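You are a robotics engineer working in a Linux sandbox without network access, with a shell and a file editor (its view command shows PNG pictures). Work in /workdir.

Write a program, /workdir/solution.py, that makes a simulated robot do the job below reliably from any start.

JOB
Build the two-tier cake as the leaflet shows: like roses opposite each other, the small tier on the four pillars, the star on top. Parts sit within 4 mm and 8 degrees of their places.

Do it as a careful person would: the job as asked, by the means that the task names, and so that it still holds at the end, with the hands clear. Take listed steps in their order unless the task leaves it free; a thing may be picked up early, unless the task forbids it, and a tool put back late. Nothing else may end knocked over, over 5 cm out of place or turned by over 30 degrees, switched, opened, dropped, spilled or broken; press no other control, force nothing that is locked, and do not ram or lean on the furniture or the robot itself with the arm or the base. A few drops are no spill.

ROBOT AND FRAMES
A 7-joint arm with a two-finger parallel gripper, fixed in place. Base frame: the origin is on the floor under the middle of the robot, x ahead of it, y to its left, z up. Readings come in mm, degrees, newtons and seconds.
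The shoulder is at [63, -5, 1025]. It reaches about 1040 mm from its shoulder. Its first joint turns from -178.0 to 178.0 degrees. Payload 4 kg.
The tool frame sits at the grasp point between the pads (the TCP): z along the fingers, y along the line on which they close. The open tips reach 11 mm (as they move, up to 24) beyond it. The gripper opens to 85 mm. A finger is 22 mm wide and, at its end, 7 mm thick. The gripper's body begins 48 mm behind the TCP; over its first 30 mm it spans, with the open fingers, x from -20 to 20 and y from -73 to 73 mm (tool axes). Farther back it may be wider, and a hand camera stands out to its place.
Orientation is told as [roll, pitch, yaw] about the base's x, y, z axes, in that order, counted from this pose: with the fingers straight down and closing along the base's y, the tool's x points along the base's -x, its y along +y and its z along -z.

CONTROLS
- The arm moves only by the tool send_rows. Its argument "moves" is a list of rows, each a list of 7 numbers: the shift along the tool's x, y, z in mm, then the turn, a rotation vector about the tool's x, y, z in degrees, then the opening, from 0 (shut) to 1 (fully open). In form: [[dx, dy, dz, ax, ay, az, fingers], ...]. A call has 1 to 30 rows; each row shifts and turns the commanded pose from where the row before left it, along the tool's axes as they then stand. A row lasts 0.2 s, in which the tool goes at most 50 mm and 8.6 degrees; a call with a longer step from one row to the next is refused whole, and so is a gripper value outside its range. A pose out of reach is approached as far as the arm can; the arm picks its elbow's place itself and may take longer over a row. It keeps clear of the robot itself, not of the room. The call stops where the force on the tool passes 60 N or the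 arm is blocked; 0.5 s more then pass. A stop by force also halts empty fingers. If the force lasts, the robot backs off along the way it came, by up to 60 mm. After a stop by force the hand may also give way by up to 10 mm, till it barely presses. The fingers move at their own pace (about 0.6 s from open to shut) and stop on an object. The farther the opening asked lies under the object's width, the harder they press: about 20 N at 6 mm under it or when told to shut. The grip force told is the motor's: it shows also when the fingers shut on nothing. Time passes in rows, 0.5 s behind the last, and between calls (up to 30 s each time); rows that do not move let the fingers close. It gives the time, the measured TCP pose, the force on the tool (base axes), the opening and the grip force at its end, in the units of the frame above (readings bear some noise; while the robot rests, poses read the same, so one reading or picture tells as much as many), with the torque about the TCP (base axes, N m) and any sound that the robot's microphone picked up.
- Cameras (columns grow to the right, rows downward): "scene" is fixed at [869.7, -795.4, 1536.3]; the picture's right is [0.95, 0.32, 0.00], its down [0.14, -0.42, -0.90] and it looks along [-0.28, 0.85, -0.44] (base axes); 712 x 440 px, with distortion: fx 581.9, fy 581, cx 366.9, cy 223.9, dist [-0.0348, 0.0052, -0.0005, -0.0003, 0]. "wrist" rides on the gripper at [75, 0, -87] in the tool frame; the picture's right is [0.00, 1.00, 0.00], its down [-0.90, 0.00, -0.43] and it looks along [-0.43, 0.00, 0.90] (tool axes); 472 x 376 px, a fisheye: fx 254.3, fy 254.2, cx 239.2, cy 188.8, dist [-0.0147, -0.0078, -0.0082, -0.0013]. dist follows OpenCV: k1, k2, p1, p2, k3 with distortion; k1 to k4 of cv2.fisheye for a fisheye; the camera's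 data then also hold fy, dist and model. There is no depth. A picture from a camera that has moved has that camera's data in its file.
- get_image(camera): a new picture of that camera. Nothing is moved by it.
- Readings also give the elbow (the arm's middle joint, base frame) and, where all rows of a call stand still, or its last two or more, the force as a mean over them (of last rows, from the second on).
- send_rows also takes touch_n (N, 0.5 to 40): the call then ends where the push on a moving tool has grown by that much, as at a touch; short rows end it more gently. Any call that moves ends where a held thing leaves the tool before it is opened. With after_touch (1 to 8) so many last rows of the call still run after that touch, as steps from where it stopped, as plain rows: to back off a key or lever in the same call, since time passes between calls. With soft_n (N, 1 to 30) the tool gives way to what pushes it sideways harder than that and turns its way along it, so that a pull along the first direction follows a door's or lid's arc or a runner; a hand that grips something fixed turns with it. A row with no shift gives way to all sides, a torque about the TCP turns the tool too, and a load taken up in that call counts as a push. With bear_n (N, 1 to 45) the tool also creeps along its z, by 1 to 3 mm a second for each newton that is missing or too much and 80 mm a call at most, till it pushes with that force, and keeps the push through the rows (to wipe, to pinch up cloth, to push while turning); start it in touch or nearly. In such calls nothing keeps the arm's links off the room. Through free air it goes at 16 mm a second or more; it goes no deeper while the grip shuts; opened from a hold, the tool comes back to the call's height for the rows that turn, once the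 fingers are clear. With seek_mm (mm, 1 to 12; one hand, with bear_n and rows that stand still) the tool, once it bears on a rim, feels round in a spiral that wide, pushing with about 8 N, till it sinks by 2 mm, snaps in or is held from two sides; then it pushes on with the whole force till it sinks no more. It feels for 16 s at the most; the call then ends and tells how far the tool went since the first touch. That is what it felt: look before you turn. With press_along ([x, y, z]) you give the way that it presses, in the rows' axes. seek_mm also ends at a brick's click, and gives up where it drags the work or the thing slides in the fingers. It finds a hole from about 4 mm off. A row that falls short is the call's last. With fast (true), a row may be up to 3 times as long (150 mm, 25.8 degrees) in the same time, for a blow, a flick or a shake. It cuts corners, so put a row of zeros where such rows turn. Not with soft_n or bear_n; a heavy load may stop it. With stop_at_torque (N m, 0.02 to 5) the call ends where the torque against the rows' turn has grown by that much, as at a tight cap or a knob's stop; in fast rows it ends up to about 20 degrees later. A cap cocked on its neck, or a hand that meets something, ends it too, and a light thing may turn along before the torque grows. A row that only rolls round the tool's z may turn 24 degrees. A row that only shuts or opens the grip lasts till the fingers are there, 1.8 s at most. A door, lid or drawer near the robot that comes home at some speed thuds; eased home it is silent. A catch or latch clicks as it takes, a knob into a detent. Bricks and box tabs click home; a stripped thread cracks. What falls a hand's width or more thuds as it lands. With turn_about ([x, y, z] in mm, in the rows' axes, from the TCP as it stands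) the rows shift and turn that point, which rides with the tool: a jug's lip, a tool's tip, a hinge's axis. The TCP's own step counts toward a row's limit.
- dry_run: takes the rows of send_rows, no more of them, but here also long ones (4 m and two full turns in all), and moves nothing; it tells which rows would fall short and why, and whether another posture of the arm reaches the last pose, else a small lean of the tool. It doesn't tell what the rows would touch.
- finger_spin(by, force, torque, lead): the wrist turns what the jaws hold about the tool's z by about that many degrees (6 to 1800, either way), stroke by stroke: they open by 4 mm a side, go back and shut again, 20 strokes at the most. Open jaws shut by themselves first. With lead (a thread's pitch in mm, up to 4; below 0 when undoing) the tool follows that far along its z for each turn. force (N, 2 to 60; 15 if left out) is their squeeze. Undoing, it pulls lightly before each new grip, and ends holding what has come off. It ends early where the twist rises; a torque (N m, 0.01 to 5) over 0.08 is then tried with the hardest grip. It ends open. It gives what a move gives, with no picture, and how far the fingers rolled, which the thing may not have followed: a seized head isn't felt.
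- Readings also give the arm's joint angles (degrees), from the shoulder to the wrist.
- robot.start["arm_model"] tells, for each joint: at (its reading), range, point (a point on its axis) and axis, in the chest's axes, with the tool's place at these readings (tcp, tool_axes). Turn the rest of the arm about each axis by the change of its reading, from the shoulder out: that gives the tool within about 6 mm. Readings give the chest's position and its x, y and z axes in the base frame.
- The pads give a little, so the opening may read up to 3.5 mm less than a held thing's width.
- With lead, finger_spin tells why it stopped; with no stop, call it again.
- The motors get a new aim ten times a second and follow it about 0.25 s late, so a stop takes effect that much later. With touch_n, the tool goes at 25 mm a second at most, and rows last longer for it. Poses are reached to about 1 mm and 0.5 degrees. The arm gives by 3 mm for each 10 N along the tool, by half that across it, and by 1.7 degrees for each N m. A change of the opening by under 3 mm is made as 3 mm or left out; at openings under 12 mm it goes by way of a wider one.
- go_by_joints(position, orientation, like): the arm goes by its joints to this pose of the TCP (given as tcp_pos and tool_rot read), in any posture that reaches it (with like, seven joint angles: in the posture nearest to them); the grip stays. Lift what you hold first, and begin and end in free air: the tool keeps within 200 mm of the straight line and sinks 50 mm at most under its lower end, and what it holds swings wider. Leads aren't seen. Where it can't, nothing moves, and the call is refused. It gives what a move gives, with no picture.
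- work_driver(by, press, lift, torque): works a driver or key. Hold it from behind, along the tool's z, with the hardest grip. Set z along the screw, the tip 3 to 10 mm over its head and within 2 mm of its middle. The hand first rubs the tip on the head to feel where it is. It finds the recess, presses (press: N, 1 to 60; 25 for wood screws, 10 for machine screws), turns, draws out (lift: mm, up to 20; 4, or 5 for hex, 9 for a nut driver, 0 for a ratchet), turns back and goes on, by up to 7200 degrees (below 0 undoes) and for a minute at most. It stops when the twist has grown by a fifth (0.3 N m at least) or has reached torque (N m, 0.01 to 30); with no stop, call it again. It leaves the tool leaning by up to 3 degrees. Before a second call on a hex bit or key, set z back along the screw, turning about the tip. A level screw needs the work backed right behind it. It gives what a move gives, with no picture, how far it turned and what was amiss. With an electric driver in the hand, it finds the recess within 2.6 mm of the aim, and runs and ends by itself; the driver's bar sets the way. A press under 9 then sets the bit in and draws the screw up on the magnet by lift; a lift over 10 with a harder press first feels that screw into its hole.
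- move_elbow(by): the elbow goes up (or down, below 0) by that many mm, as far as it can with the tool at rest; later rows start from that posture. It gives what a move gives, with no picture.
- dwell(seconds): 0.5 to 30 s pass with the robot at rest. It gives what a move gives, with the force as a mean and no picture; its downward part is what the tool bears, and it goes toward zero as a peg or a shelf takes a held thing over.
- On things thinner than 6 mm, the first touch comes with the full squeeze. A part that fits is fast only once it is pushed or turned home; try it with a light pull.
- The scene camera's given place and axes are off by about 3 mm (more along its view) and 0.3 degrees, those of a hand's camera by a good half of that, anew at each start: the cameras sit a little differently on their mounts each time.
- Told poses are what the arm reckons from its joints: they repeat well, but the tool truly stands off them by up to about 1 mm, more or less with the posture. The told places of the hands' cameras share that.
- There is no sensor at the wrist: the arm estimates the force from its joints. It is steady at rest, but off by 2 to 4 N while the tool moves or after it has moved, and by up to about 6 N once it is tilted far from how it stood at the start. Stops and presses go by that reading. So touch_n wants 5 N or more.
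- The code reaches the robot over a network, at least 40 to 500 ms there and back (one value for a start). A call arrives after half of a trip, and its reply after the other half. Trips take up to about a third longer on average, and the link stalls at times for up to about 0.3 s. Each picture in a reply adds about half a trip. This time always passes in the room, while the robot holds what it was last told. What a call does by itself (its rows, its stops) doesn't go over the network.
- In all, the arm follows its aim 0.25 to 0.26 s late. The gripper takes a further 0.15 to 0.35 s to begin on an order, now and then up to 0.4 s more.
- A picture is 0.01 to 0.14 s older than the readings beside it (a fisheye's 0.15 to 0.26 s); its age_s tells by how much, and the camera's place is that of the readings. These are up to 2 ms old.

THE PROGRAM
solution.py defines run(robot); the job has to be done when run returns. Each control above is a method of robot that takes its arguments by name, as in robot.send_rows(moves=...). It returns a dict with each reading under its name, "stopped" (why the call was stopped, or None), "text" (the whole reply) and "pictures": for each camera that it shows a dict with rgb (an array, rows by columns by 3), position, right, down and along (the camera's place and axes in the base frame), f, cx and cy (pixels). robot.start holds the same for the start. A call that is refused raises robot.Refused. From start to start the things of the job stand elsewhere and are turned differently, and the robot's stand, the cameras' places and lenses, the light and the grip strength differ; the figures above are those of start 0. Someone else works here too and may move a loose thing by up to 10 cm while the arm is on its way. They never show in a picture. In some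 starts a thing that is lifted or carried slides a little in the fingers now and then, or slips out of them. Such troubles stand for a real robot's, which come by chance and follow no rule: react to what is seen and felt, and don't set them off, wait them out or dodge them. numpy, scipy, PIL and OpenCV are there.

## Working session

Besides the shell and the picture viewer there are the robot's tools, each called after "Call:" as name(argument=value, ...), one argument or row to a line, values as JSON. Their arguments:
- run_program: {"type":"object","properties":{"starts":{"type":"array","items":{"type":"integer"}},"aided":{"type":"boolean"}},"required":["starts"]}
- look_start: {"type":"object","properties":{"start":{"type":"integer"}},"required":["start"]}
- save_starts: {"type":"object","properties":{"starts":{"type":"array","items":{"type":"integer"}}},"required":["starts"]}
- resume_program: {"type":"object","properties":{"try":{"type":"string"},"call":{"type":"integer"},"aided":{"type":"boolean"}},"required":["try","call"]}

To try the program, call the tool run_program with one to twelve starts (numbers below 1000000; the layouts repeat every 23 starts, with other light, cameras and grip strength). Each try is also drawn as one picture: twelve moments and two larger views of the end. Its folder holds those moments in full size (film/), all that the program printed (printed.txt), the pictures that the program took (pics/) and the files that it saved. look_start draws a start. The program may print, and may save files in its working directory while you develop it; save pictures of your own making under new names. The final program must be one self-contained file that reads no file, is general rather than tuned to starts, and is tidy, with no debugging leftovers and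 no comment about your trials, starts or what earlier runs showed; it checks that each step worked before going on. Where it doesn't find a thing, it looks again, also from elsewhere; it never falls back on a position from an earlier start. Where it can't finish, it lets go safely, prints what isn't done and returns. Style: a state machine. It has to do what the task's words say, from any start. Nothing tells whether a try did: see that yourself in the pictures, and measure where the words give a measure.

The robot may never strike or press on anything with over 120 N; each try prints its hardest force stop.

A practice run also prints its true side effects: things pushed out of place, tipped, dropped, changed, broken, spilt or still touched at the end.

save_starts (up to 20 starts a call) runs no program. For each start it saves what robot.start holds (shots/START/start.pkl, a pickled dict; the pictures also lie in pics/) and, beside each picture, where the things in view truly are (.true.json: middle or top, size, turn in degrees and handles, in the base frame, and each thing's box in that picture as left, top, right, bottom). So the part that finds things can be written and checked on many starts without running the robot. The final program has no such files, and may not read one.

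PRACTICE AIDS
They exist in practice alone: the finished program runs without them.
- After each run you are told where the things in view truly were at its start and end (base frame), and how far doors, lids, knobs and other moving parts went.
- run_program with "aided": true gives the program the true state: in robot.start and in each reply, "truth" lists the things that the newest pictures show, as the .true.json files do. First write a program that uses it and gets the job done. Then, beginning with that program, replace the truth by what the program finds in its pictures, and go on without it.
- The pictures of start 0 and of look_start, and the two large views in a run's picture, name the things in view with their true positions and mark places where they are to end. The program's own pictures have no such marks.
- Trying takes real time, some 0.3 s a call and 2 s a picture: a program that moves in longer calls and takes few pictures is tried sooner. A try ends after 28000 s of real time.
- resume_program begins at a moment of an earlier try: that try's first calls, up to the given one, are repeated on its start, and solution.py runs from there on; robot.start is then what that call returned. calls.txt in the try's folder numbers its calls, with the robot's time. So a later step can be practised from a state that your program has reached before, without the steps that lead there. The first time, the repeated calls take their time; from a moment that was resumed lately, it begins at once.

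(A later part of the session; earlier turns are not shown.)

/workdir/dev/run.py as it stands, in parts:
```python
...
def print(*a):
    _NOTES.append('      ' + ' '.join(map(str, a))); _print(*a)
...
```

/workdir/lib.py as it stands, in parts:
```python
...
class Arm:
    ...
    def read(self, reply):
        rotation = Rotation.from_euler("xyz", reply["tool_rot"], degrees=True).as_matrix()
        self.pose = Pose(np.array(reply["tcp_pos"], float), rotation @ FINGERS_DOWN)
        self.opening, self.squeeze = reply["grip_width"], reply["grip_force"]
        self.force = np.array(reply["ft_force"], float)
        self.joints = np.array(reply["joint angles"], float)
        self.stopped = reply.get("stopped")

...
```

Call:
run_program(
  starts=[3,12,13,0,4,5,14,16,21,22],
  aided=true,
)

```text
start 3: the program ran to its end; ended at 697 s after 431 calls; force stops 0; side effects: none; picture: runs/042_start3/film.png
truly, at the start (base frame, mm): large cake tier middle [329.0, 367.0, 891.0], turned -49.0 degrees; small cake tier middle [150.0, 539.0, 921.0], turned -45.0 degrees; cake pillar middle [453.0, 236.0, 920.0], turned -45.0 degrees; pink sugar rose middle [565.0, -23.0, 863.0], turned 47.0 degrees; cake pillar middle [489.0, 199.0, 920.0], turned -45.0 degrees; pink sugar rose middle [510.0, 48.0, 859.0], turned -128.0 degrees; cake pillar middle [576.0, 115.0, 920.0], turned -45.0 degrees; yellow sugar rose middle [563.0, 281.0, 863.0], turned -161.0 degrees; cake pillar middle [611.0, 78.0, 920.0], turned -45.0 degrees; yellow sugar rose middle [641.0, 233.0, 863.0], turned 81.0 degrees; star topper middle [532.0, 155.0, 904.0], turned -45.0 degrees; fountain auger middle [627.0, -9.0, 928.0], turned -45.0 degrees; fountain column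 middle [691.0, 54.0, 930.0], turned -45.0 degrees
truly, at the end (base frame, mm): large cake tier middle [329.0, 367.0, 891.0], turned -49.0 degrees; small cake tier middle [329.0, 369.0, 1006.0], turned -49.0 degrees; cake pillar middle [334.0, 433.0, 927.0], turned -27.0 degrees; pink sugar rose middle [388.0, 418.0, 926.0], turned 166.0 degrees; cake pillar middle [395.0, 362.0, 927.0], turned -22.0 degrees; pink sugar rose middle [269.0, 317.0, 926.0], turned 28.0 degrees; cake pillar middle [262.0, 372.0, 927.0], turned 76.0 degrees; yellow sugar rose middle [278.0, 427.0, 926.0], turned -125.0 degrees; star topper middle [330.0, 369.0, 1034.0], turned -49.0 degrees; cake leaflet middle [510.0, 575.0, 983.0], turned -54.0 degrees
back pink rose: the part is not where it was
   call 318 stopped in row 17: the force on the tool changed by as much as was ask [] [-0.5, -0.1, -1.2]
   call 319 stopped in row 3: the force on the tool changed by as much as was aske [] [-1.3, 0.0, -0.4]
   call 320 stopped in row 3: the force on the tool changed by as much as was aske [] [-2.0, 1.6, -0.3]
   call 321 stopped in row 3: the force on the tool changed by as much as was aske [] [-2.6, 2.1, -0.6]
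The cake is built.

start 12: the program ran to its end; ended at 893 s after 674 calls; force stops 0; side effects: none; picture: runs/042_start12/film.png
truly, at the start (base frame, mm): large cake tier middle [478.0, 390.0, 891.0], turned -44.0 degrees; small cake tier middle [256.0, 503.0, 921.0], turned -45.0 degrees; cake pillar middle [559.0, 201.0, 920.0], turned -45.0 degrees; pink sugar rose middle [754.0, 288.0, 863.0], turned 144.0 degrees; cake pillar middle [595.0, 164.0, 920.0], turned -45.0 degrees; pink sugar rose middle [687.0, -28.0, 863.0], turned 114.0 degrees; cake pillar middle [682.0, 80.0, 920.0], turned -45.0 degrees; yellow sugar rose middle [616.0, 6.0, 863.0], turned 4.0 degrees; cake pillar middle [717.0, 42.0, 920.0], turned -45.0 degrees; yellow sugar rose middle [808.0, 230.0, 859.0], turned 110.0 degrees; star topper middle [638.0, 120.0, 904.0], turned -45.0 degrees
truly, at the end (base frame, mm): large cake tier middle [478.0, 391.0, 891.0], turned -44.0 degrees; small cake tier middle [256.0, 503.0, 921.0], turned -45.0 degrees; cake pillar middle [476.0, 456.0, 927.0], turned -165.0 degrees; pink sugar rose middle [531.0, 447.0, 926.0], turned -143.0 degrees; cake pillar middle [544.0, 392.0, 927.0], turned 108.0 degrees; pink sugar rose middle [424.0, 335.0, 926.0], turned -148.0 degrees; cake pillar middle [682.0, 80.0, 920.0], turned -45.0 degrees; yellow sugar rose middle [534.0, 337.0, 926.0], turned -168.0 degrees; cake pillar middle [716.0, 41.0, 920.0], turned -45.0 degrees; yellow sugar rose middle [421.0, 444.0, 926.0], turned 147.0 degrees; star topper middle [638.0, 120.0, 904.0], turned -45.0 degrees
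   call 102 stopped in row 11: the force on the tool changed by as much as was ask [] [-2.1, 0.0, 0.3]
   call 103 stopped in row 4: the force on the tool changed by as much as was aske [] [-0.1, 1.7, 1.7]
   call 104 stopped in row 5: the force on the tool changed by as much as was aske [] [0.0, -1.3, 1.0]
   call 105 stopped in row 3: the force on the tool changed by as much as was aske [] [-2.4, -2.2, 0.4]
   call 267 stopped in row 11: the force on the tool changed by as much as was ask [] [-0.9, -0.6, 0.2]
   call 268 stopped in row 3: the force on the tool changed by as much as was aske [] [-1.7, 0.6, -0.8]
   call 269 stopped in row 3: the force on the tool changed by as much as was aske [] [-1.2, 0.2, 1.1]
   call 270 stopped in row 8: the force on the tool changed by as much as was aske [] [-1.2, 0.8, 1.0]
   call 337 stopped in row 17: the force on the tool changed by as much as was ask [] [-0.9, -2.5, 0.9]
   call 338 stopped in row 3: the force on the tool changed by as much as was aske [] [1.0, -2.2, 0.2]
   call 339 stopped in row 3: the force on the tool changed by as much as was aske [] [0.9, -2.1, 0.1]
   call 340 stopped in row 3: the force on the tool changed by as much as was aske [] [1.9, -1.7, 0.0]
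   call 368 stopped in row 10: the force on the tool changed by as much as was ask [] [0.0, 0.3, 0.7]
   call 369 stopped in row 6: the force on the tool changed by as much as was aske [] [-0.3, -0.8, 3.1]
front left pillar: the part has moved
   call 397 stopped in row 6: the force on the tool changed by as much as was aske [] [-0.2, -1.4, 1.5]
front left pillar: the fingers met something
front left pillar: the part has moved
front left pillar: no such part is in sight
front left pillar: no such part is in sight
front left pillar: no such part is in sight
front left pillar: no such part is in sight
front left pillar: no such part is in sight
front left pillar: no such part is in sight
Not done: front left pillar, front right pillar, small tier, star

start 13: the program ran to its end; ended at 767 s after 451 calls; force stops 0; side effects: tc upper broken; picture: runs/042_start13/film.png
truly, at the start (base frame, mm): large cake tier middle [383.0, 329.0, 891.0], turned 142.0 degrees; small cake tier middle [185.0, 503.0, 921.0], turned -45.0 degrees; cake pillar middle [488.0, 201.0, 920.0], turned -45.0 degrees; pink sugar rose middle [634.0, 249.0, 863.0], turned 108.0 degrees; cake pillar middle [525.0, 164.0, 920.0], turned -45.0 degrees; pink sugar rose middle [549.0, 205.0, 863.0], turned -109.0 degrees; cake pillar middle [611.0, 80.0, 920.0], turned -45.0 degrees; yellow sugar rose middle [459.0, 85.0, 863.0], turned -146.0 degrees; cake pillar middle [646.0, 42.0, 920.0], turned -45.0 degrees; yellow sugar rose middle [588.0, 16.0, 880.0], turned -45.0 degrees; star topper middle [567.0, 120.0, 904.0], turned -45.0 degrees
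truly, at the end (base frame, mm): large cake tier middle [383.0, 329.0, 891.0], turned 142.0 degrees; small cake tier middle [383.0, 329.0, 1006.0], turned -38.0 degrees; cake pillar middle [375.0, 395.0, 927.0], turned -12.0 degrees; pink sugar rose middle [335.0, 268.0, 926.0], turned 177.0 degrees; cake pillar middle [448.0, 336.0, 927.0], turned -23.0 degrees; cake pillar middle [317.0, 321.0, 927.0], turned 77.0 degrees; yellow sugar rose middle [322.0, 378.0, 926.0], turned 87.0 degrees; cake pillar middle [391.0, 263.0, 927.0], turned -62.0 degrees; yellow sugar rose middle [444.0, 280.0, 926.0], turned 3.0 degrees; star topper middle [384.0, 330.0, 1034.0], turned -38.0 degrees; cake leaflet middle [627.0, 512.0, 983.0], turned -44.0 degrees
left yellow rose: the part has moved
left yellow rose: the part is not where it was
The cake is built.

start 0: the program ran to its end; ended at 972 s after 627 calls; force stops 0; side effects: none; picture: runs/042_start0/film.png
truly, at the start (base frame, mm): large cake tier middle [472.0, 375.0, 891.0], turned -41.0 degrees; small cake tier middle [256.0, 503.0, 921.0], turned -45.0 degrees; cake pillar middle [559.0, 201.0, 920.0], turned -45.0 degrees; pink sugar rose middle [568.0, 54.0, 863.0], turned -121.0 degrees; cake pillar middle [595.0, 164.0, 920.0], turned -45.0 degrees; pink sugar rose middle [688.0, 231.0, 863.0], turned -135.0 degrees; cake pillar middle [682.0, 80.0, 920.0], turned -45.0 degrees; yellow sugar rose middle [714.0, 163.0, 863.0], turned 116.0 degrees; cake pillar middle [717.0, 42.0, 920.0], turned -45.0 degrees; yellow sugar rose middle [659.0, 16.0, 880.0], turned -45.0 degrees; star topper middle [638.0, 120.0, 904.0], turned -45.0 degrees
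truly, at the end (base frame, mm): large cake tier middle [473.0, 374.0, 891.0], turned -41.0 degrees; small cake tier middle [473.0, 375.0, 1006.0], turned -41.0 degrees; cake pillar middle [468.0, 440.0, 927.0], turned -158.0 degrees; cake pillar middle [538.0, 378.0, 927.0], turned 120.0 degrees; pink sugar rose middle [421.0, 315.0, 926.0], turned 5.0 degrees; cake pillar middle [407.0, 369.0, 927.0], turned -44.0 degrees; cake pillar middle [477.0, 308.0, 927.0], turned 8.0 degrees; yellow sugar rose middle [532.0, 323.0, 926.0], turned -6.0 degrees; star topper middle [472.0, 376.0, 1034.0], turned -41.0 degrees
   call 81 stopped in row 16: the force on the tool changed by as much as was ask [] [-1.6, -0.5, 1.7]
   call 83  ['heard: thud'] [-1.4, 0.8, 0.8]
back pink rose: the part is not in its hole
back pink rose: the fingers shut to 14.4 mm
   call 173 stopped in row 16: the force on the tool changed by as much as was ask [] [-0.8, -1.1, 1.9]
   call 174  ['heard: thud'] [-1.4, -0.4, -0.7]
back pink rose: the part is not in its hole
   call 296 stopped in row 16: the force on the tool changed by as much as was ask [] [-0.8, 0.0, 3.2]
   call 297 stopped in row 3: the force on the tool changed by as much as was aske [] [-1.9, -0.1, 4.3]
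left yellow rose: the part has moved
left yellow rose: the part is not where it was
The cake is built.

start 4: the program ran to its end; ended at 682 s after 405 calls; force stops 0; side effects: none; picture: runs/042_start4/film.png
truly, at the start (base frame, mm): large cake tier middle [459.0, 266.0, 891.0], turned -47.0 degrees; small cake tier middle [221.0, 397.0, 921.0], turned -45.0 degrees; cake pillar middle [523.0, 95.0, 920.0], turned -45.0 degrees; pink sugar rose middle [737.0, 147.0, 863.0], turned -26.0 degrees; cake pillar middle [560.0, 58.0, 920.0], turned -45.0 degrees; pink sugar rose middle [826.0, 87.0, 863.0], turned 122.0 degrees; cake pillar middle [646.0, -26.0, 920.0], turned -45.0 degrees; yellow sugar rose middle [604.0, 174.0, 863.0], turned 159.0 degrees; cake pillar middle [682.0, -64.0, 920.0], turned -45.0 degrees; yellow sugar rose middle [716.0, 8.0, 859.0], turned -145.0 degrees; star topper middle [602.0, 14.0, 904.0], turned -45.0 degrees; cake leaflet middle [634.0, 452.0, 983.0], turned -48.0 degrees
truly, at the end (base frame, mm): large cake tier middle [459.0, 266.0, 891.0], turned -47.0 degrees; small cake tier middle [458.0, 266.0, 1006.0], turned -47.0 degrees; cake pillar middle [462.0, 332.0, 927.0], turned -21.0 degrees; pink sugar rose middle [516.0, 319.0, 926.0], turned 149.0 degrees; cake pillar middle [526.0, 264.0, 927.0], turned -21.0 degrees; pink sugar rose middle [403.0, 213.0, 926.0], turned -110.0 degrees; cake pillar middle [393.0, 268.0, 927.0], turned 88.0 degrees; cake pillar middle [457.0, 199.0, 927.0], turned -66.0 degrees; yellow sugar rose middle [513.0, 209.0, 926.0], turned 157.0 degrees; star topper middle [459.0, 266.0, 1034.0], turned -47.0 degrees; cake leaflet middle [634.0, 452.0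, 983.0], turned -48.0 degrees
  return _methods._mean(a, axis=axis, dtype=dtype,
  ret = ret.dtype.type(ret / rcount)
back pink rose: the part is not where it was
back pink rose: the part is not where it was
front pink rose: the part has moved
front pink rose: the part is not where it was
   call 321 stopped in row 20: the force on the tool changed by as much as was ask [] [0.4, 0.4, 0.0]
   call 322 stopped in row 2: the force on the tool changed by as much as was aske [] [-1.1, 0.4, 1.2]
   call 323 stopped in row 2: the force on the tool changed by as much as was aske [] [-1.5, 1.3, 1.9]
   call 324 stopped in row 2: the force on the tool changed by as much as was aske [] [-0.5, 1.5, 1.1]
The cake is built.

start 5: the program ran to its end; ended at 675 s after 365 calls; force stops 0; side effects: none; picture: runs/042_start5/film.png
truly, at the start (base frame, mm): large cake tier middle [317.0, 351.0, 891.0], turned -39.0 degrees; small cake tier middle [115.0, 503.0, 921.0], turned -45.0 degrees; cake pillar middle [417.0, 201.0, 920.0], turned -45.0 degrees; pink sugar rose middle [659.0, 127.0, 863.0], turned -160.0 degrees; cake pillar middle [454.0, 164.0, 920.0], turned -45.0 degrees; pink sugar rose middle [457.0, 232.0, 863.0], turned 83.0 degrees; cake pillar middle [540.0, 80.0, 920.0], turned -45.0 degrees; yellow sugar rose middle [382.0, 88.0, 863.0], turned -177.0 degrees; cake pillar middle [576.0, 42.0, 920.0], turned -45.0 degrees; yellow sugar rose middle [656.0, 230.0, 859.0], turned 173.0 degrees; star topper middle [496.0, 120.0, 904.0], turned -45.0 degrees
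truly, at the end (base frame, mm): large cake tier middle [317.0, 351.0, 891.0], turned -39.0 degrees; small cake tier middle [318.0, 352.0, 1006.0], turned -39.0 degrees; pink sugar rose middle [267.0, 290.0, 926.0], turned -130.0 degrees; cake pillar middle [383.0, 357.0, 927.0], turned -66.0 degrees; pink sugar rose middle [367.0, 412.0, 926.0], turned -175.0 degrees; cake pillar middle [251.0, 344.0, 927.0], turned 4.0 degrees; cake pillar middle [323.0, 285.0, 927.0], turned 9.0 degrees; yellow sugar rose middle [378.0, 301.0, 926.0], turned -135.0 degrees; star topper middle [318.0, 353.0, 1034.0], turned -39.0 degrees; cake leaflet middle [530.0, 537.0, 983.0], turned -38.0 degrees
The cake is built.

start 14: the program ran to its end; ended at 864 s after 431 calls; force stops 0; side effects: none; picture: runs/042_start14/film.png
truly, at the start (base frame, mm): large cake tier middle [342.0, 333.0, 891.0], turned -48.0 degrees; small cake tier middle [150.0, 468.0, 921.0], turned -45.0 degrees; cake pillar middle [453.0, 165.0, 920.0], turned -45.0 degrees; pink sugar rose middle [620.0, 116.0, 863.0], turned 33.0 degrees; cake pillar middle [489.0, 129.0, 920.0], turned -45.0 degrees; pink sugar rose middle [517.0, 245.0, 863.0], turned 53.0 degrees; cake pillar middle [576.0, 45.0, 920.0], turned -45.0 degrees; yellow sugar rose middle [591.0, 252.0, 863.0], turned -132.0 degrees; cake pillar middle [611.0, 7.0, 920.0], turned -45.0 degrees; yellow sugar rose middle [466.0, 6.0, 859.0], turned 32.0 degrees; star topper middle [532.0, 85.0, 904.0], turned -45.0 degrees; cake leaflet middle [529.0, 524.0, 983.0], turned -44.0 degrees
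truly, at the end (base frame, mm): large cake tier middle [342.0, 333.0, 891.0], turned -48.0 degrees; small cake tier middle [343.0, 335.0, 1006.0], turned -48.0 degrees; cake pillar middle [346.0, 400.0, 927.0], turned -15.0 degrees; pink sugar rose middle [285.0, 281.0, 926.0], turned -142.0 degrees; cake pillar middle [408.0, 330.0, 927.0], turned -12.0 degrees; pink sugar rose middle [401.0, 386.0, 926.0], turned -143.0 degrees; cake pillar middle [277.0, 337.0, 927.0], turned 70.0 degrees; yellow sugar rose middle [290.0, 392.0, 926.0], turned -153.0 degrees; cake pillar middle [339.0, 267.0, 927.0], turned -77.0 degrees; yellow sugar rose middle [395.0, 276.0, 926.0], turned -174.0 degrees; star topper middle [344.0, 335.0, 1034.0], turned -48.0 degrees; cake leaflet middle [529.0, 524.0, 983.0], turned -44.0 degrees
left yellow rose: the part is not where it was
The cake is built.

start 16: the program ran to its end; ended at 687 s after 424 calls; force stops 0; side effects: tc upper broken; picture: runs/042_start16/film.png
truly, at the start (base frame, mm): large cake tier middle [447.0, 332.0, 891.0], turned -42.0 degrees; small cake tier middle [221.0, 468.0, 921.0], turned -45.0 degrees; cake pillar middle [523.0, 165.0, 920.0], turned -45.0 degrees; pink sugar rose middle [569.0, -29.0, 863.0], turned -85.0 degrees; cake pillar middle [560.0, 129.0, 920.0], turned -45.0 degrees; pink sugar rose middle [812.0, 108.0, 863.0], turned -3.0 degrees; cake pillar middle [646.0, 45.0, 920.0], turned -45.0 degrees; yellow sugar rose middle [611.0, 134.0, 863.0], turned 32.0 degrees; cake pillar middle [682.0, 7.0, 920.0], turned -45.0 degrees; star topper middle [602.0, 84.0, 904.0], turned -45.0 degrees; fountain auger middle [698.0, -80.0, 928.0], turned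 -45.0 degrees
truly, at the end (base frame, mm): large cake tier middle [447.0, 332.0, 891.0], turned -42.0 degrees; small cake tier middle [447.0, 332.0, 1004.0], turned -42.0 degrees; cake pillar middle [444.0, 398.0, 927.0], turned -15.0 degrees; pink sugar rose middle [498.0, 390.0, 926.0], turned -159.0 degrees; cake pillar middle [513.0, 335.0, 927.0], turned -15.0 degrees; pink sugar rose middle [395.0, 275.0, 926.0], turned -136.0 degrees; cake pillar middle [381.0, 329.0, 927.0], turned 129.0 degrees; cake pillar middle [450.0, 266.0, 927.0], turned -51.0 degrees; yellow sugar rose middle [389.0, 385.0, 926.0], turned -167.0 degrees; star topper middle [446.0, 336.0, 1033.0], turned -40.0 degrees; cake leaflet middle [606.0, 564.0, 983.0], turned -46.0 degrees
   call 75 stopped in row 15: the force on the tool changed by as much as was ask [] [3.4, 3.4, -2.1]
front left pillar: the part's tip does not show
   call 314 stopped in row 7: the held thing left the tool; the commanded pose is  [] [1.9, 3.3, -5.0]
The cake is built.

start 21: the program ran to its end; ended at 372 s after 251 calls; force stops 0; side effects: none; picture: runs/042_start21/film.png
truly, at the start (base frame, mm): large cake tier middle [482.0, 386.0, 891.0], turned -48.0 degrees; small cake tier middle [256.0, 503.0, 921.0], turned -45.0 degrees; cake pillar middle [559.0, 201.0, 920.0], turned -45.0 degrees; pink sugar rose middle [723.0, 199.0, 863.0], turned -155.0 degrees; cake pillar middle [595.0, 164.0, 920.0], turned -45.0 degrees; pink sugar rose middle [635.0, 256.0, 863.0], turned 140.0 degrees; cake pillar middle [682.0, 80.0, 920.0], turned -45.0 degrees; yellow sugar rose middle [866.0, 156.0, 863.0], turned -10.0 degrees; cake pillar middle [717.0, 42.0, 920.0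], turned -45.0 degrees; yellow sugar rose middle [724.0, 124.0, 859.0], turned 47.0 degrees; star topper middle [638.0, 120.0, 904.0], turned -45.0 degrees
truly, at the end (base frame, mm): large cake tier middle [482.0, 386.0, 891.0], turned -48.0 degrees; small cake tier middle [256.0, 503.0, 921.0], turned -45.0 degrees; cake pillar middle [559.0, 201.0, 920.0], turned -45.0 degrees; pink sugar rose middle [541.0, 438.0, 926.0], turned 150.0 degrees; cake pillar middle [595.0, 164.0, 920.0], turned -45.0 degrees; pink sugar rose middle [635.0, 256.0, 863.0], turned 140.0 degrees; cake pillar middle [682.0, 80.0, 920.0], turned -45.0 degrees; yellow sugar rose middle [430.0, 445.0, 926.0], turned 175.0 degrees; cake pillar middle [717.0, 42.0, 920.0], turned -45.0 degrees; yellow sugar rose middle [705.0, 116.0, 859.0], turned 165.0 degrees; star topper middle [638.0, 120.0, 904.0], turned -45.0 degrees; fountain auger middle [733.0, -45.0, 928.0], turned -45.0 degrees; fountain column middle [797.0, 19.0, 930.0], turned -45.0 degrees
left yellow rose: the part can not be reached
right yellow rose: the part can not be reached
right yellow rose: the part can not be reached
right yellow rose: the part can not be reached
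right yellow rose: the part can not be reached
right yellow rose: the part can not be reached
right yellow rose: the part can not be reached
right yellow rose: the part can not be reached
right yellow rose: the part can not be reached
right yellow rose: the part can not be reached
Not done: right yellow rose, front pink rose, back left pillar, back right pillar, front left pillar, front right pillar, small tier, star

start 22: the program ran to its end; ended at 705 s after 426 calls; force stops 0; side effects: none; picture: runs/042_start22/film.png
truly, at the start (base frame, mm): large cake tier middle [464.0, 359.0, 891.0], turned -58.0 degrees; small cake tier middle [256.0, 503.0, 921.0], turned -45.0 degrees; cake pillar middle [559.0, 201.0, 920.0], turned -45.0 degrees; pink sugar rose middle [704.0, 191.0, 863.0], turned 176.0 degrees; cake pillar middle [595.0, 164.0, 920.0], turned -45.0 degrees; pink sugar rose middle [668.0, 289.0, 863.0], turned -142.0 degrees; cake pillar middle [682.0, 80.0, 920.0], turned -45.0 degrees; yellow sugar rose middle [583.0, 28.0, 863.0], turned -66.0 degrees; cake pillar middle [717.0, 42.0, 920.0], turned -45.0 degrees; yellow sugar rose middle [635.0, -15.0, 859.0], turned -94.0 degrees; star topper middle [638.0, 120.0, 904.0], turned -45.0 degrees
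truly, at the end (base frame, mm): large cake tier middle [464.0, 359.0, 891.0], turned -58.0 degrees; small cake tier middle [464.0, 360.0, 1006.0], turned -58.0 degrees; pink sugar rose middle [529.0, 400.0, 926.0], turned 166.0 degrees; cake pillar middle [528.0, 343.0, 927.0], turned -24.0 degrees; pink sugar rose middle [398.0, 319.0, 926.0], turned -171.0 degrees; cake pillar middle [400.0, 375.0, 927.0], turned 53.0 degrees; yellow sugar rose middle [505.0, 292.0, 926.0], turned 165.0 degrees; cake pillar middle [449.0, 295.0, 927.0], turned -14.0 degrees; star topper middle [464.0, 361.0, 1034.0], turned 122.0 degrees
back pink rose: the part is not where it was
left yellow rose: the part is not where it was
right yellow rose: the part is not where it was
The cake is built.
```

```bash
cd /workdir && for s in 13 16; do grep -A14 "small tier/choose" runs/042_start$s/notes.txt | head -3 | cut -c1-150; sed -n '/Wedge/,/check_tier/p' runs/042_start$s/notes.txt | cut -c1-170; done; grep -h Wedge runs/042_*/notes.txt runs/035_*/notes.txt
```

```text
small tier/choose c373 v81-81 cpu0 t624.8 
      Wedge(angle=np.float64(339.0), offset=53, side=1) False -38
small tier/reach_tier c373 v81-84 cpu11 t663.7 
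      Wedge(angle=np.float64(339.0), offset=53, side=1) False -38
small tier/reach_tier c373 v81-84 cpu11 t663.7 
      side [-0.1 -0.6  1. ] 0.53
      hold [189.  508.4 966.4] 1.0 0.6 16.0 3.6
small tier/lift_tier c391 v84-86 cpu1 t687.1 hold [-55.7  -3.7  58.5] ax [-0.01, 1.0, 0.01] w 3.6
      hold [ 385.2  332.9 1041.6] 1.6 0.54 16.3 3.6
      pillars [0.  2.4 0.5] 0.36
      hold [ 383.4  332.6 1025. ] 1.7 0.55 16.5 3.6
      pillars [0.5 1.4 0.2] 0.41
small tier/set_tier c407 v86-89 cpu3 t725.9 
      seat [ 0.4  1.5 -0.2] 0.7 0.51
small tier/check_tier c423 v89-92 cpu1 t736.5 
small tier/choose c281 v64-64 cpu0 t440.1 
      Wedge(angle=np.float64(330.0), offset=-11, side=1) False -42
small tier/reach_tier c281 v64-67 cpu11 t476.1 
      Wedge(angle=np.float64(330.0), offset=-11, side=1) False -42
small tier/reach_tier c281 v64-67 cpu11 t476.1 
      side [ 1.5  0.5 -0.3] 0.55
         call 314 stopped in row 7: the held thing left the tool; the commanded pose is  [] [1.9, 3.3, -5.0]
      hold [217.2 482.3 934.8] 24.1 0.42 8.7 9.7
small tier/lift_tier c299 v67-69 cpu1 t496.9 hold [ 10.4 -31.9  79.3] ax [0.05, 0.91, 0.4] w 9.7
      hold [ 440.2  344.3 1031.4] 21.2 0.38 12.7 6.4
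      pillars [ 1.5  0.1 -0.8] 0.39
      hold [ 443.2  348.6 1034.2] 30.7 0.46 17.2 7.7
      pillars [ 1.4  0.5 -0.8] 0.39
small tier/set_tier c315 v69-72 cpu3 t545.0 
      seat [-3.7  0.2  4.5] 7.5 0.45
small tier/check_tier c332 v72-75 cpu1 t554.5 
      Wedge(angle=np.float64(324.0), offset=-19, side=1) False -41
      Wedge(angle=np.float64(339.0), offset=53, side=1) False -38
      Wedge(angle=np.float64(228.0), offset=-27, side=1) True -48
      Wedge(angle=np.float64(228.0), offset=-27, side=-1) True -48
      Wedge(angle=np.float64(330.0), offset=-11, side=1) False -42
      Wedge(angle=np.float64(318.0), offset=-27, side=1) False -58
      Wedge(angle=np.float64(237.0), offset=-19, side=1) True -49
      Wedge(angle=np.float64(330.0), offset=-19, side=1) False -47
      Wedge(angle=np.float64(222.0), offset=-36, side=1) True -39
      Wedge(angle=np.float64(339.0), offset=53, side=1) False -38
      Wedge(angle=np.float64(222.0), offset=27, side=1) True -32
      Wedge(angle=np.float64(276.0), offset=-3, side=-1) False 40
      Wedge(angle=np.float64(276.0), offset=-3, side=1) False 40
      Wedge(angle=np.float64(279.0), offset=11, side=-1) False 40
      Wedge(angle=np.float64(279.0), offset=11, side=1) False 40
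      Wedge(angle=np.float64(330.0), offset=45, side=1) False -50
      Wedge(angle=np.float64(237.0), offset=-19, side=1) True -49
      Wedge(angle=np.float64(237.0), offset=-19, side=1) True -49
      Wedge(angle=np.float64(237.0), offset=-19, side=1) True -49
      Wedge(angle=np.float64(237.0), offset=-19, side=1) True -49
      Wedge(angle=np.float64(237.0), offset=-19, side=1) True -49
      Wedge(angle=np.float64(237.0), offset=-19, side=1) True -49
      Wedge(angle=np.float64(237.0), offset=-19, side=1) True -49
      Wedge(angle=np.float64(237.0), offset=-19, side=1) True -49
      Wedge(angle=np.float64(237.0), offset=-19, side=1) True -49
      Wedge(angle=np.float64(318.0), offset=-27, side=1) False -41
      Wedge(angle=np.float64(342.0), offset=53, side=1) False -38
```

```bash
cd /workdir && cat > mv.py <<'EOF'
import sys,re,glob
d=glob.glob('runs/%s*'%sys.argv[1])[0]; a,b=int(sys.argv[2]),int(sys.argv[3])
for l in open(d+'/moves.txt'):
    n=int(l.split()[0])
    if a<=n<=b:
        l=re.sub(r' j=\[[^\]]*\]','',l); l=re.sub(r"\['mean force.*",'',l).replace('send_rows ','').replace('{} ','').replace(', ',',')
        if len(sys.argv)<5: l=re.sub(r' T=\[[^\]]*\]','',l)
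        print(l.strip()[:175])
EOF
python3 mv.py 042_start16 303 335
```

```text
303 n=3 t=481.5 p=[252.3,400.1,924.6] r=[89.8,-0.1,15.0] F=[3.0,2.7,-5.3] w=50.4 g=0.5 None ["joints allow a turn about the tool's z of: [100.0,-250.0]"]
304 n=1 t=482.7 p=[251.7,398.9,924.2] r=[89.7,-0.1,15.0] F=[3.7,1.8,-5.2] w=36.7 g=0.7 None
305 n=5 t=484.3 p=[252.4,398.4,919.5] r=[87.9,0.2,15.0] F=[3.9,2.7,-5.6] w=36.7 g=0.7 None ["joints allow a turn about the tool's z of: [100.0,-250.0]"]
306 n=1 t=485.5 p=[252.5,398.3,919.3] r=[87.9,0.2,15.0] F=[3.9,2.7,-5.4] w=24.0 g=0.5 None
307 n=3 t=486.7 p=[253.0,397.8,917.0] r=[85.9,0.2,15.0] F=[2.9,2.9,-5.2] w=24.0 g=0.3 None ["joints allow a turn about the tool's z of: [100.0,-250.0]"]
308 n=1 t=487.9 p=[253.0,397.8,916.8] r=[85.8,0.1,15.1] F=[2.9,3.2,-5.3] w=13.2 g=0.5 None
309 n=5 t=489.4 p=[252.7,397.8,914.3] r=[83.2,0.0,15.0] F=[3.6,3.4,-5.4] w=13.2 g=0.4 None ["joints allow a turn about the tool's z of: [90.0,-250.0]"]
310 n=1 t=490.6 p=[252.7,397.8,913.9] r=[83.2,0.0,15.0] F=[3.5,3.5,-5.6] w=6.4 g=0.5 None
311 n=5 t=492.2 p=[253.1,397.8,915.5] r=[85.9,0.0,15.0] F=[2.3,4.8,-6.1] w=6.8 g=1.7 None ["joints allow a turn about the tool's z of: [100.0,-250.0]"]
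312 n=5 t=493.8 p=[253.2,397.9,916.9] r=[89.6,-0.1,15.0] F=[1.4,3.2,-4.6] w=7.9 g=6.5 None ["joints allow a turn about the tool's z of: [100.0,-250.0]"]
313 n=4 t=495.2 p=[252.3,398.6,920.8] r=[89.5,-0.1,15.0] F=[1.1,2.9,-7.0] w=8.4 g=7.8 None ["joints allow a turn about the tool's z of: [100.0,-250.0]"]
314 n=7 t=496.9 p=[252.0,398.8,943.2] r=[89.8,-0.1,15.1] F=[1.9,3.3,-5.0] w=9.7 g=8.7 stopped in row 7: the held thing left the tool; the commanded pose is now the measured on
316 n=30 t=503.9 p=[457.1,268.8,1059.7] r=[89.9,-0.1,19.3] F=[1.6,4.1,-5.6] w=8.4 g=19.6 None ["joints allow a turn about the tool's z of: [50.0,-360.0]"]
317 n=5 t=505.5 p=[480.4,264.4,1036.0] r=[90.1,-0.3,17.7] F=[2.0,4.0,-6.1] w=6.4 g=12.7 None ["joints allow a turn about the tool's z of: [50.0,-360.0]"]
319 n=7 t=508.2 p=[483.2,264.8,1052.0] r=[89.9,0.0,17.7] F=[2.7,3.5,-8.1] w=7.7 g=17.2 None ["joints allow a turn about the tool's z of: [50.0,-360.0]"]
321 n=9 t=511.4 p=[481.5,269.2,1074.5] r=[89.9,0.0,17.7] F=[3.8,3.0,-8.2] w=7.9 g=18.5 None ["joints allow a turn about the tool's z of: [40.0,-360.0]"]
322 n=10 t=514.0 p=[481.3,269.6,1061.3] r=[90.1,0.0,17.6] F=[2.4,3.8,-5.5] w=7.7 g=17.0 None ["joints allow a turn about the tool's z of: [50.0,-360.0]"]
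323 n=1 t=515.1 p=[481.7,269.0,1061.3] r=[90.0,0.0,18.1] F=[2.5,3.2,-4.5] w=15.2 g=0.5 None
324 n=30 t=521.7 p=[485.8,254.6,1018.1] r=[90.0,0.0,18.1] F=[2.4,3.4,-4.1] w=15.2 g=0.7 None ["joints allow a turn about the tool's z of: [50.0,-360.0]"]
325 n=6 t=523.5 p=[486.7,252.5,1011.1] r=[90.0,0.0,18.1] F=[2.3,3.2,-4.5] w=15.2 g=0.7 None ["joints allow a turn about the tool's z of: [50.0,-360.0]"]
326 n=1 t=524.7 p=[487.0,252.8,1012.1] r=[89.9,0.0,18.1] F=[2.4,3.0,-5.1] w=24.4 g=1.0 None
327 n=16 t=528.5 p=[487.3,251.4,990.7] r=[90.0,0.0,18.1] F=[3.2,3.6,-3.4] w=24.4 g=0.1 None ["joints allow a turn about the tool's z of: [50.0,-360.0]"]
329 n=2 t=529.6 p=[487.3,251.4,988.7] r=[90.0,0.0,18.1] F=[2.7,3.6,-3.1] w=24.4 g=0.1 None ["joints allow a turn about the tool's z of: [50.0,-360.0]"]
330 n=8 t=531.8 p=[498.0,217.6,988.8] r=[90.0,0.0,18.1] F=[2.7,4.5,-5.4] w=24.4 g=0.1 None ["joints allow a turn about the tool's z of: [50.0,-360.0]"]
331 n=17 t=537.8 p=[327.8,368.5,1159.5] r=[89.9,0.1,15.2] F=[3.3,1.5,-4.3] w=24.4 g=0.1 None ["joints allow a turn about the tool's z of: [40.0,-300.0]"]
332 go_by_joints n=0 {'position': [386.27333574357357,280.31443009067294,1214.7],'like': [40.68455580430658,5.924284695057805,-4.7843786116951016e-14,71.13888572967168,5.41784
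333 n=1 t=546.8 p=[386.2,280.7,1215.1] r=[0.2,14.9,-139.1] F=[-0.2,1.8,0.1] w=84.7 g=0.0 None
335 n=8 t=549.1 p=[405.3,321.5,1124.0] r=[16.7,-3.9,-126.7] F=[-0.3,0.8,0.8] w=85.1 g=0.0 None ["joints allow a turn about the tool's z of: [190.0,-190.0]"]
```

```bash
cd /workdir && for d in runs/03[345]_* runs/042_*; do if grep -q "lift_tier" $d/notes.txt; then echo "${d:5} $(grep Wedge $d/notes.txt | tail -1 | sed 's/.*offset=//; s/, side.*//') | $(grep '^      hold' $d/notes.txt | sed 's/.*\] //' | tr '\n' '|') $(grep '^      seat ' $d/notes.txt | tr -s ' '| tr '\n' '|')"; fi; done; ls runs | tr '\n' ' ' | cut -c1-1500; ls dev; python3 mv.py 042_start13 399 421
```

```text
033_start0 -19 | 11.0 0.57 12.4 7.0|11.6 0.51 12.1 7.0|11.5 0.53 11.9 7.0|  seat [0.5 0.8 0.6] 0.3 0.49|
033_start11 -27 | 3.0 0.41 11.2 5.2|3.2 0.47 11.3 5.2|2.9 0.45 11.0 5.2|  seat [ 1.6 -0.4 -0.3] 0.0 0.5|
034_start2 45 | 14.2 0.54 9.9 8.7|14.0 0.48 9.6 8.7|14.3 0.47 10.4 8.7|  seat [ 0.2 0.4 -0.3] 0.4 0.44|
035_start13 53 | 10.9 0.55 9.6 8.1|11.6 0.57 9.9 8.1|11.7 0.57 9.9 8.1|  seat [-0.2 -0. 0.1] 0.1 0.51|
035_start15 27 | 12.8 0.61 9.9 8.4|13.4 0.59 10.0 8.4|13.6 0.56 9.3 8.4|  seat [-0.2 -1.7 0.6] 0.3 0.48|
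035_start17 45 | 13.9 0.54 9.6 9.1|13.5 0.39 4.5 7.7|21.3 0.42 9.3 9.1|  seat [1.2 1.3 0.4] 1.7 0.48|
035_start6 -27 | 17.2 0.59 9.2 10.0|17.3 0.51 9.8 10.0|17.5 0.52 9.9 10.0|  seat [ 0.2 -0.3 -0.4] 0.1 0.55|
035_start7 53 | 7.1 0.56 10.1 6.7|7.6 0.51 9.8 6.7|7.6 0.51 10.1 6.7|  seat [ 0.8 -0.2 -0.4] 0.2 0.52|
042_start0 -19 | 6.0 0.52 13.6 5.5|6.0 0.51 13.0 5.5|6.1 0.48 13.0 5.5|  seat [0.6 0.6 0.1] 0.3 0.52|
042_start13 53 | 1.0 0.6 16.0 3.6|1.6 0.54 16.3 3.6|1.7 0.55 16.5 3.6|  seat [ 0.4 1.5 -0.2] 0.7 0.51|
042_start14 -27 | 14.6 0.55 9.4 8.4|14.8 0.55 9.1 8.4|14.6 0.57 9.7 8.4|  seat [ 0.8 1.7 -0.2] 0.3 0.53|
042_start16 -11 | 24.1 0.42 8.7 9.7|21.2 0.38 12.7 6.4|30.7 0.46 17.2 7.7|  seat [-3.7 0.2 4.5] 7.5 0.45| seat [ 0.5 1.2 -0.6] 3.5 0.46| seat [0.1 1.1 0.2] 3.5 0.47| seat [ 0.3 1.2 -0. ] 3.5 0.45| seat [-0.7 -1. -1.1] 0.3 0.46|
042_start22 -27 | 14.9 0.6 10.1 8.8|15.9 0.52 10.2 9.2|15.9 0.52 10.3 9.2|  seat [-0.6 1.5 0.1] 0.7 0.55|
042_start3 -19 | 14.0 0.55 8.7 9.2|14.2 0.56 8.6 9.2|14.3 0.56 9.1 9.2|  seat [ 0.3 1.1 -0. ] 0.3 0.52|
042_start4 -19 | 15.0 0.55 10.1 9.2|15.4 0.53 10.0 9.2|15.4 0.52 9.2 9.2|  seat [-1.9 -0.2 0.3] 0.2 0.5|
042_start5 -36 | 15.0 0.52 9.0 9.6|15.7 0.49 9.1 9.6|15.6 0.46 9.6 9.6|  seat [1. 1.7 1.3] 1.4 0.49|
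002_start1 004_start1 005_start1 006_start8 007_start23 007_start26 007_start30 007_start34 007_start35 007_start39 007_start40 007_start44 008_start9 009_start9 010_start9 011_start9 012_start0 013_start0 014_start0 015_start0 016_start0 017_start0 018_start0 019_start0 020_start0 021_start0 022_start0 023_start0 024_start0 025_start0 026_start0 027_start9 028_start9 029_start11 030_start11 031_start0 032_start0 033_start0 033_start11 034_start1 034_start10 034_start11 034_start12 034_start13 034_start2 034_start3 034_start4 034_start5 034_start6 034_start7 034_start8 035_start1 035_start12 035_start13 035_start15 035_start17 035_start3 035_start6 035_start7 036_start13 037_start13 038_start13 039_start13 040_start13 041_start13 042_start0 042_start12 042_start13 042_start14 042_start16 042_start21 042_start22 042_start3 042_start4 042_start5 
hooks.py
run.py
skip.py
survey.py
x0.py
x1.py
x2.py
x3.py
399 n=3 t=675.6 p=[160.2,430.9,917.9] r=[87.7,3.1,23.9] F=[-1.7,1.9,-3.2] w=23.9 g=0.1 None ["joints allow a turn about the tool's z of: [100.0,-250.0]"]
400 n=1 t=676.9 p=[160.2,431.0,917.6] r=[87.7,3.1,23.9] F=[-1.3,2.0,-3.5] w=13.3 g=0.7 None
401 n=5 t=678.6 p=[160.7,431.0,915.2] r=[85.7,5.4,23.8] F=[-2.3,2.7,-3.9] w=13.3 g=0.9 None ["joints allow a turn about the tool's z of: [100.0,-260.0]"]
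402 n=1 t=679.7 p=[160.7,431.0,914.9] r=[85.6,5.4,23.7] F=[-2.3,2.6,-4.1] w=6.5 g=0.8 None
403 n=5 t=681.4 p=[161.0,430.9,916.2] r=[87.6,3.6,23.8] F=[-1.6,1.2,-3.8] w=6.8 g=2.1 None ["joints allow a turn about the tool's z of: [100.0,-250.0]"]
404 n=5 t=683.6 p=[160.6,431.7,917.1] r=[89.7,0.1,23.9] F=[-1.9,-0.1,-2.1] w=3.9 g=17.0 None ["joints allow a turn about the tool's z of: [100.0,-250.0]"]
405 n=4 t=685.0 p=[161.5,431.8,921.0] r=[89.7,0.1,23.9] F=[-3.2,0.0,-5.3] w=3.6 g=15.8 None ["joints allow a turn about the tool's z of: [100.0,-250.0]"]
406 n=7 t=687.1 p=[161.4,431.7,944.0] r=[90.2,0.0,23.9] F=[-3.7,-0.4,-5.7] w=3.6 g=16.0 None ["joints allow a turn about the tool's z of: [100.0,-250.0]"]
408 n=30 t=694.3 p=[344.7,251.3,1044.9] r=[90.0,0.2,30.6] F=[-2.7,-0.4,-6.6] w=3.6 g=16.2 None ["joints allow a turn about the tool's z of: [60.0,-360.0]"]
409 n=5 t=696.0 p=[367.2,253.9,1019.8] r=[90.0,0.2,30.5] F=[-2.2,-0.1,-5.7] w=3.6 g=16.3 None ["joints allow a turn about the tool's z of: [60.0,-360.0]"]
411 n=7 t=698.7 p=[365.6,252.9,1003.0] r=[90.1,0.3,31.0] F=[-2.6,0.9,-7.2] w=3.6 g=16.5 None ["joints allow a turn about the tool's z of: [70.0,-360.0]"]
413 n=2 t=700.4 p=[365.8,251.4,1002.8] r=[90.1,0.3,31.0] F=[-1.7,0.4,-7.4] w=3.6 g=16.6 None ["joints allow a turn about the tool's z of: [70.0,-360.0]"]
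414 n=10 t=703.1 p=[366.1,251.3,989.4] r=[90.1,0.3,31.0] F=[-1.5,0.5,-5.0] w=3.6 g=16.6 None ["joints allow a turn about the tool's z of: [70.0,-360.0]"]
415 n=1 t=704.2 p=[366.1,251.3,989.4] r=[90.0,0.3,31.0] F=[-2.6,0.7,-3.1] w=15.1 g=0.9 None
416 n=2 t=705.3 p=[366.2,251.3,988.9] r=[90.0,0.3,31.0] F=[-2.5,0.8,-3.1] w=15.1 g=1.3 None ["joints allow a turn about the tool's z of: [70.0,-360.0]"]
417 n=1 t=706.5 p=[365.4,251.3,988.6] r=[90.0,0.3,31.0] F=[-2.2,0.7,-1.7] w=23.9 g=0.0 None
418 n=4 t=708.0 p=[365.3,251.4,992.0] r=[90.0,0.3,31.0] F=[-1.9,-0.3,-2.3] w=23.9 g=0.1 None ["joints allow a turn about the tool's z of: [70.0,-360.0]"]
420 n=2 t=709.4 p=[365.4,251.4,989.5] r=[90.0,0.3,31.0] F=[-2.3,-0.6,-2.3] w=23.9 g=0.1 None ["joints allow a turn about the tool's z of: [70.0,-360.0]"]
421 n=10 t=712.1 p=[369.8,212.1,989.3] r=[90.0,0.3,31.0] F=[-1.2,2.2,-3.0] w=23.9 g=0.1 None ["joints allow a turn about the tool's z of: [70.0,-360.0]"]
```

```bash
cd /workdir && cat > t35.py <<'EOF'
import glob,re,sys
for d in sorted(sum([glob.glob('runs/%s_*'%a) for a in sys.argv[1:]],[])):
    try: N=open(d+'/notes.txt').read()
    except Exception: continue
    m=re.search(r'set_tier c(\d+)',N)
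    if not m: continue
    c=int(m.group(1)); out=[]
    for l in open(d+'/moves.txt'):
        n=int(l.split()[0])
        if c-6<n<=c+12 and 'send_rows' in l: out.append('%s/%s'%(re.search(r' w=(\S+)',l).group(1),re.search(r' g=(\S+)',l).group(1)))
    print(d[5:].ljust(12),re.findall(r'offset=(\S+),',N)[-1].rjust(3),re.search(r'side (\[.*\])',N).group(1).ljust(17),' '.join(o.ljust(8) for o in out[:13]))
EOF
python3 t35.py 033 034 035 042; for d in runs/0{1[3-9],2,3[0-2]}*; do echo "$d $(head -c 300 $d/printed.txt | tr '\n' '|')"; done | cut -c1-220; ls runs/042_start13 runs/042_start13/film | head -30
```

```text
033_start0   -19 [3.7 0.8 0.1]     7.4/0.8  11.3/1.1 7.4/12.9 7.0/12.0 7.0/12.4 7.0/12.0 7.0/12.1 7.0/11.9 7.0/11.5 7.0/11.8 7.0/12.2 5.9/9.9  14.4/0.9
033_start11  -27 [-0.2 -0.3  0.1]  6.3/1.6  8.5/6.8  8.5/6.3  8.9/8.5  5.2/11.2 5.2/11.3 5.2/11.0 5.2/11.1 4.8/11.1 4.8/10.6 4.8/10.8 14.1/0.1 14.4/1.1
034_start2    45 [1.1 0.2 0.3]     5.6/0.7  6.5/3.1  7.8/7.7  8.4/9.4  8.7/9.9  8.7/9.6  8.7/10.4 8.7/10.2 8.7/10.1 7.8/5.9  14.3/0.5 14.3/1.2 23.6/0.8
035_start13   53 [ 0.  -0.2  0.8]  6.5/0.6  6.8/2.9  8.1/9.9  8.1/9.3  8.1/9.6  8.1/9.4  8.1/9.9  8.1/9.9  8.1/9.8  8.1/9.4  7.3/3.4  14.3/1.1 14.3/1.1
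035_start15   27 [-0.9  1.   1.5]  5.6/0.6  6.4/3.1  8.0/8.1  8.4/9.0  8.4/9.9  8.4/9.5  8.4/10.0 8.4/9.3  8.4/9.6  8.4/9.0  7.2/6.1  14.4/1.2 14.4/1.4
035_start17   45 [-0.   0.2  0.6]  6.6/0.4  6.6/0.9  8.0/5.5  8.8/8.0  9.1/9.6  7.7/4.5  9.1/9.3  10.8/12.3 9.4/9.7  8.0/4.9  14.0/0.8 14.0/0.6 24.5/0.9
035_start6   -27 [ 0.4 -0.4  0.1]  6.8/0.4  6.8/0.7  8.3/5.1  8.8/7.3  10.0/9.2 10.0/9.6 10.0/9.8 10.0/9.9 10.0/9.4 10.0/10.0 8.3/5.2  14.5/1.1 14.5/1.4
035_start7    53 [0.4 0.5 0.6]     6.7/0.9  6.7/0.9  8.9/5.9  9.1/7.8  6.7/10.1 6.7/10.4 6.7/9.8  6.7/10.1 6.7/9.5  6.7/10.3 6.5/9.0  14.4/0.6 14.4/0.5
042_start0   -19 [ 3.   0.1 -0.2]  7.4/1.1  7.4/1.0  5.5/13.6 5.5/13.3 5.5/13.6 5.5/12.8 5.5/13.0 5.5/13.0 5.5/13.2 5.5/12.9 15.2/0.8 15.2/0.5 24.6/0.4
042_start13   53 [-0.1 -0.6  1. ]  6.5/0.8  6.8/2.1  3.9/17.0 3.6/15.8 3.6/16.0 3.6/16.2 3.6/16.3 3.6/16.5 3.6/16.6 3.6/16.6 15.1/0.9 15.1/1.3 23.9/0.0
042_start14  -27 [-0.2  0.1  0.8]  7.2/0.2  7.2/0.7  8.0/7.3  8.4/9.1  8.4/9.4  8.4/9.1  8.4/9.7  8.4/10.0 8.4/9.6  15.6/0.5 15.6/1.0 24.8/1.2 24.8/1.0
042_start16  -11 [ 1.5  0.5 -0.3]  6.4/0.5  6.8/1.7  7.9/6.5  8.4/7.8  9.7/8.7  8.4/19.6 6.4/12.7 7.7/17.2 7.9/18.5 7.7/17.0 15.2/0.5 15.2/0.7 15.2/0.7
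042_start22  -27 [0.3 0.6 0.5]     6.8/1.2  6.8/1.8  8.5/5.9  8.8/8.8  8.8/10.1 9.2/9.8  9.2/10.2 9.2/10.3 9.2/10.1 9.2/9.9  15.2/0.8 15.2/0.6 24.5/1.0
042_start3   -19 [ 0.9 -0.7  0.3]  6.4/1.0  6.8/1.6  8.8/6.6  9.2/8.8  9.2/8.7  9.2/8.6  9.2/9.1  9.2/8.8  9.2/9.0  15.2/0.9 15.2/1.0 24.8/1.2 24.4/0.6
042_start4   -19 [0.3 0.8 0.4]     7.3/0.6  7.3/0.8  8.4/5.4  8.8/6.4  9.2/10.1 9.2/9.8  9.2/10.0 9.2/9.2  9.2/9.5  9.2/10.0 15.2/1.1 15.2/0.5 24.9/0.8
042_start5   -36 [ 2.2 -1.  -0.4]  6.8/0.4  6.8/0.9  8.4/6.4  9.3/8.4  9.6/9.0  9.6/9.4  9.6/9.1  9.6/9.6  9.6/9.4  9.6/9.0  15.5/0.8 15.5/0.5 23.9/1.3
runs/013_start0 
runs/014_start0 
runs/015_start0 
runs/016_start0 32.0 [-3.2 -3.6 -2.5]|22.2 [-3.3 -3.4 -2.4]|13.7 [-3.8 -3.2 -2.6]|3.9 [-3.7 -2.7 -1.5]|5.9 [-2.2 -1.4 -5.7]|[{'name': 'small cake tier', 'centre': [255.0, 514.0, 939.0], 'size': [164.0, 164.0, 52.0], 'yaw
runs/017_start0 in [292.2 420.3 917. ] w 41.7 g 0.0 F [-3.1 -2.9 -1.1] [0.1, 0.12, -0.5] None [([256.0, 503.0, 921.0], -45.0, 0)]|32 [292.4 420.  916.7] w 32.0 g 0.9 F [-3.3 -3.6 -2.5] [0.09, 0.11, -0.58] None [([256.0, 
runs/018_start0 32 [292.7 423.2 916.7] w 32.0 g 0.7 F [-3.3 -3.5 -2.4] [0.1, 0.08, -0.59] None [([256.0, 506.0, 922.0], -45.0, 2)]|22 [292.6 423.3 917.4] w 22.2 g 1.0 F [-3.2 -3.3 -2.4] [0.14, 0.14, -0.56] None [([255.0,
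runs/019_start0 in [291.6 428.3 916.6] w 13.3 g 0.8 F [-3.2 -3.3 -1.8] [-0.02, 0.05, -0.4] None [([254.0, 511.0, 925.0], -44.0, 6)]|4.6 [291.7 428.3 916.3] w 3.9 g 17.6 F [-3.1 -3.2 -0.7] [-0.01, 0.03, -0.38] None [([255
runs/020_start0 in [291.6 428.3 916.6] w 13.3 g 0.8 F [-3.2 -3.3 -1.8] [-0.02, 0.05, -0.4] None [([254.0, 511.0, 925.0], -44.0, 6)]|7 [291.7 428.2 916.4] w 7.0 g 0.7 F [-3.  -3.4 -1.7] [0.0, 0.04, -0.4] None [([254.0, 51
runs/021_start0 in [285.6 423.2 916.4] w 41.7 g 0.0 F [-1.6 -2.1 -2.8] [0.33, 0.16, -0.25] None [([256.0, 503.0, 921.0], -45.0, 0)]|13 [285.6 422.4 915.9] w 13.7 g 0.8 F [-1.8 -2.5 -3.8] [0.31, 0.19, -0.27] None [([255.0
runs/022_start0 3 [283.2 433.5 945.9] w 7.0 g 14.7 F [-2.5 -0.9 -6. ] [0.05, 0.29, -0.31] None [([254.0, 522.0, 951.0], -45.0, 15)]|rest [283.2 433.5 946. ] w 7.0 g 14.7 F [-2.5 -0.9 -6. ] [0.04, 0.28, -0.3] None [([254.
runs/023_start0 3 [283.2 433.5 945.9] w 7.0 g 14.7 F [-2.5 -0.9 -6. ] [0.05, 0.29, -0.31] None [([254.0, 522.0, 951.0], -45.0, 15)]|0 [283.3 433.5 946. ] w 7.0 g 14.1 F [-2.5 -0.9 -6. ] [0.06, 0.29, -0.32] None [([254.0,
runs/024_start0 0 [283.4 433.4 946.1] w 5.9 g 18.9 F [-2.  -0.8 -6.8] [0.23, 0.32, -0.28] None [([254.0, 521.0, 956.0], -46.0, 11)]|rest [283.4 433.4 946.1] w 5.5 g 19.1 F [-2.  -0.8 -6.7] [0.22, 0.33, -0.29] None [([254
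runs/025_start0 in [281.1 434.8 924.4] w 65.5 g 0.0 F [-4.2 -1.4 -0.8] [0.0, 0.1, -0.53] None [([256.0, 503.0, 921.0], -45.0, 0)]|50 [281.3 434.5 924.6] w 49.9 g 0.6 F [-4.5 -1.2 -2.4] [-0.03, 0.1, -0.52] None [([256.0, 
runs/026_start0 in [280.8 436.  925.1] w 65.5 g 0.0 F [-4.1 -1.5 -1.1] [0.02, 0.1, -0.54] None [([256.0, 503.0, 921.0], -45.0, 0)]|50 [281.7 433.5 924.2] w 49.9 g 0.0 F [-3.9 -0.6 -2.5] [0.02, 0.12, -0.49] None [([256.0,
runs/027_start9    call 81 stopped in row 14: the force on the tool changed by as much as was ask [] [1.5, -1.2, 0.4]|depth 15.377573091001523|   call 139 stopped in row 14: the force on the tool changed by as much as wa
runs/028_start9 tilt 2.8 hole [ 0.  -0.2 -0. ]|tilt 1.4 hole [-0.2  0.7 -0. ]|depth 19.507897540610088|tilt 2.6 hole [ 0.   0.2 -0. ]|tilt 1.6 hole [-0.1  0.3 -0. ]|depth 20.041472168929886|tilt 1.7 hole [ 0.   0.3 -0. ]
runs/029_start11 [ 365.6   90.6 1147.4] [119.5 -22.5  74.   88.9  21.7  97.  136. ]|hand into mast: would fall short: row 2, 3, 4 (row 2: the arm would meet the robot's body; short by 19.0 mm and 0.0 degrees; no clear po
runs/030_start11 ok 4.0 [ 153.7  162.  1193.1] [ 59.3 -19.9  -0.2  95.    0.   99.9  90.6] None|ok 6.2 [  75.1   26.7 1237.4] [ 59.7 -50.    0.4  95.    0.  110.   90.8] None|ok 11.6 [  30.2    7.6 1237.2] [164.4 -50.1  
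runs/031_start0 True True|(13.0, 6.5, 7.0) w 13.3 g 0.8 Fz -2.8 None [([256.0, 507.0, 925.0], -45.0, 5)]|(6.5, 10.0, 4.0) w 6.6 g 0.7 Fz -3.3 None [([255.0, 508.0, 927.0], -45.0, 8)]|(6.5, 12.5, 0.0) w 8.6 g 5.2 Fz -2.5 
runs/032_start0 True True|(13.0, 6.5, 7.0) w 13.3 g 1.1 Fz -2.1 None [([259.0, 506.0, 925.0], -44.0, 6)]|(6.5, 10.0, 4.0) w 6.6 g 0.9 Fz -2.5 None [([260.0, 508.0, 927.0], -44.0, 8)]|(6.5, 12.5, 0.0) w 6.2 g 10.5 Fz -1.0
runs/042_start13:
calls.txt
film
film.png
job.pkl
moves.txt
notes.txt
pics
printed.txt
solution.py
views.pkl

runs/042_start13/film:
00_0s.png
01_42s.png
02_68s.png
03_100s.png
04_126s.png
05_187s.png
06_245s.png
07_339s.png
08_422s.png
09_585s.png
10_687s.png
11_767s.png
```

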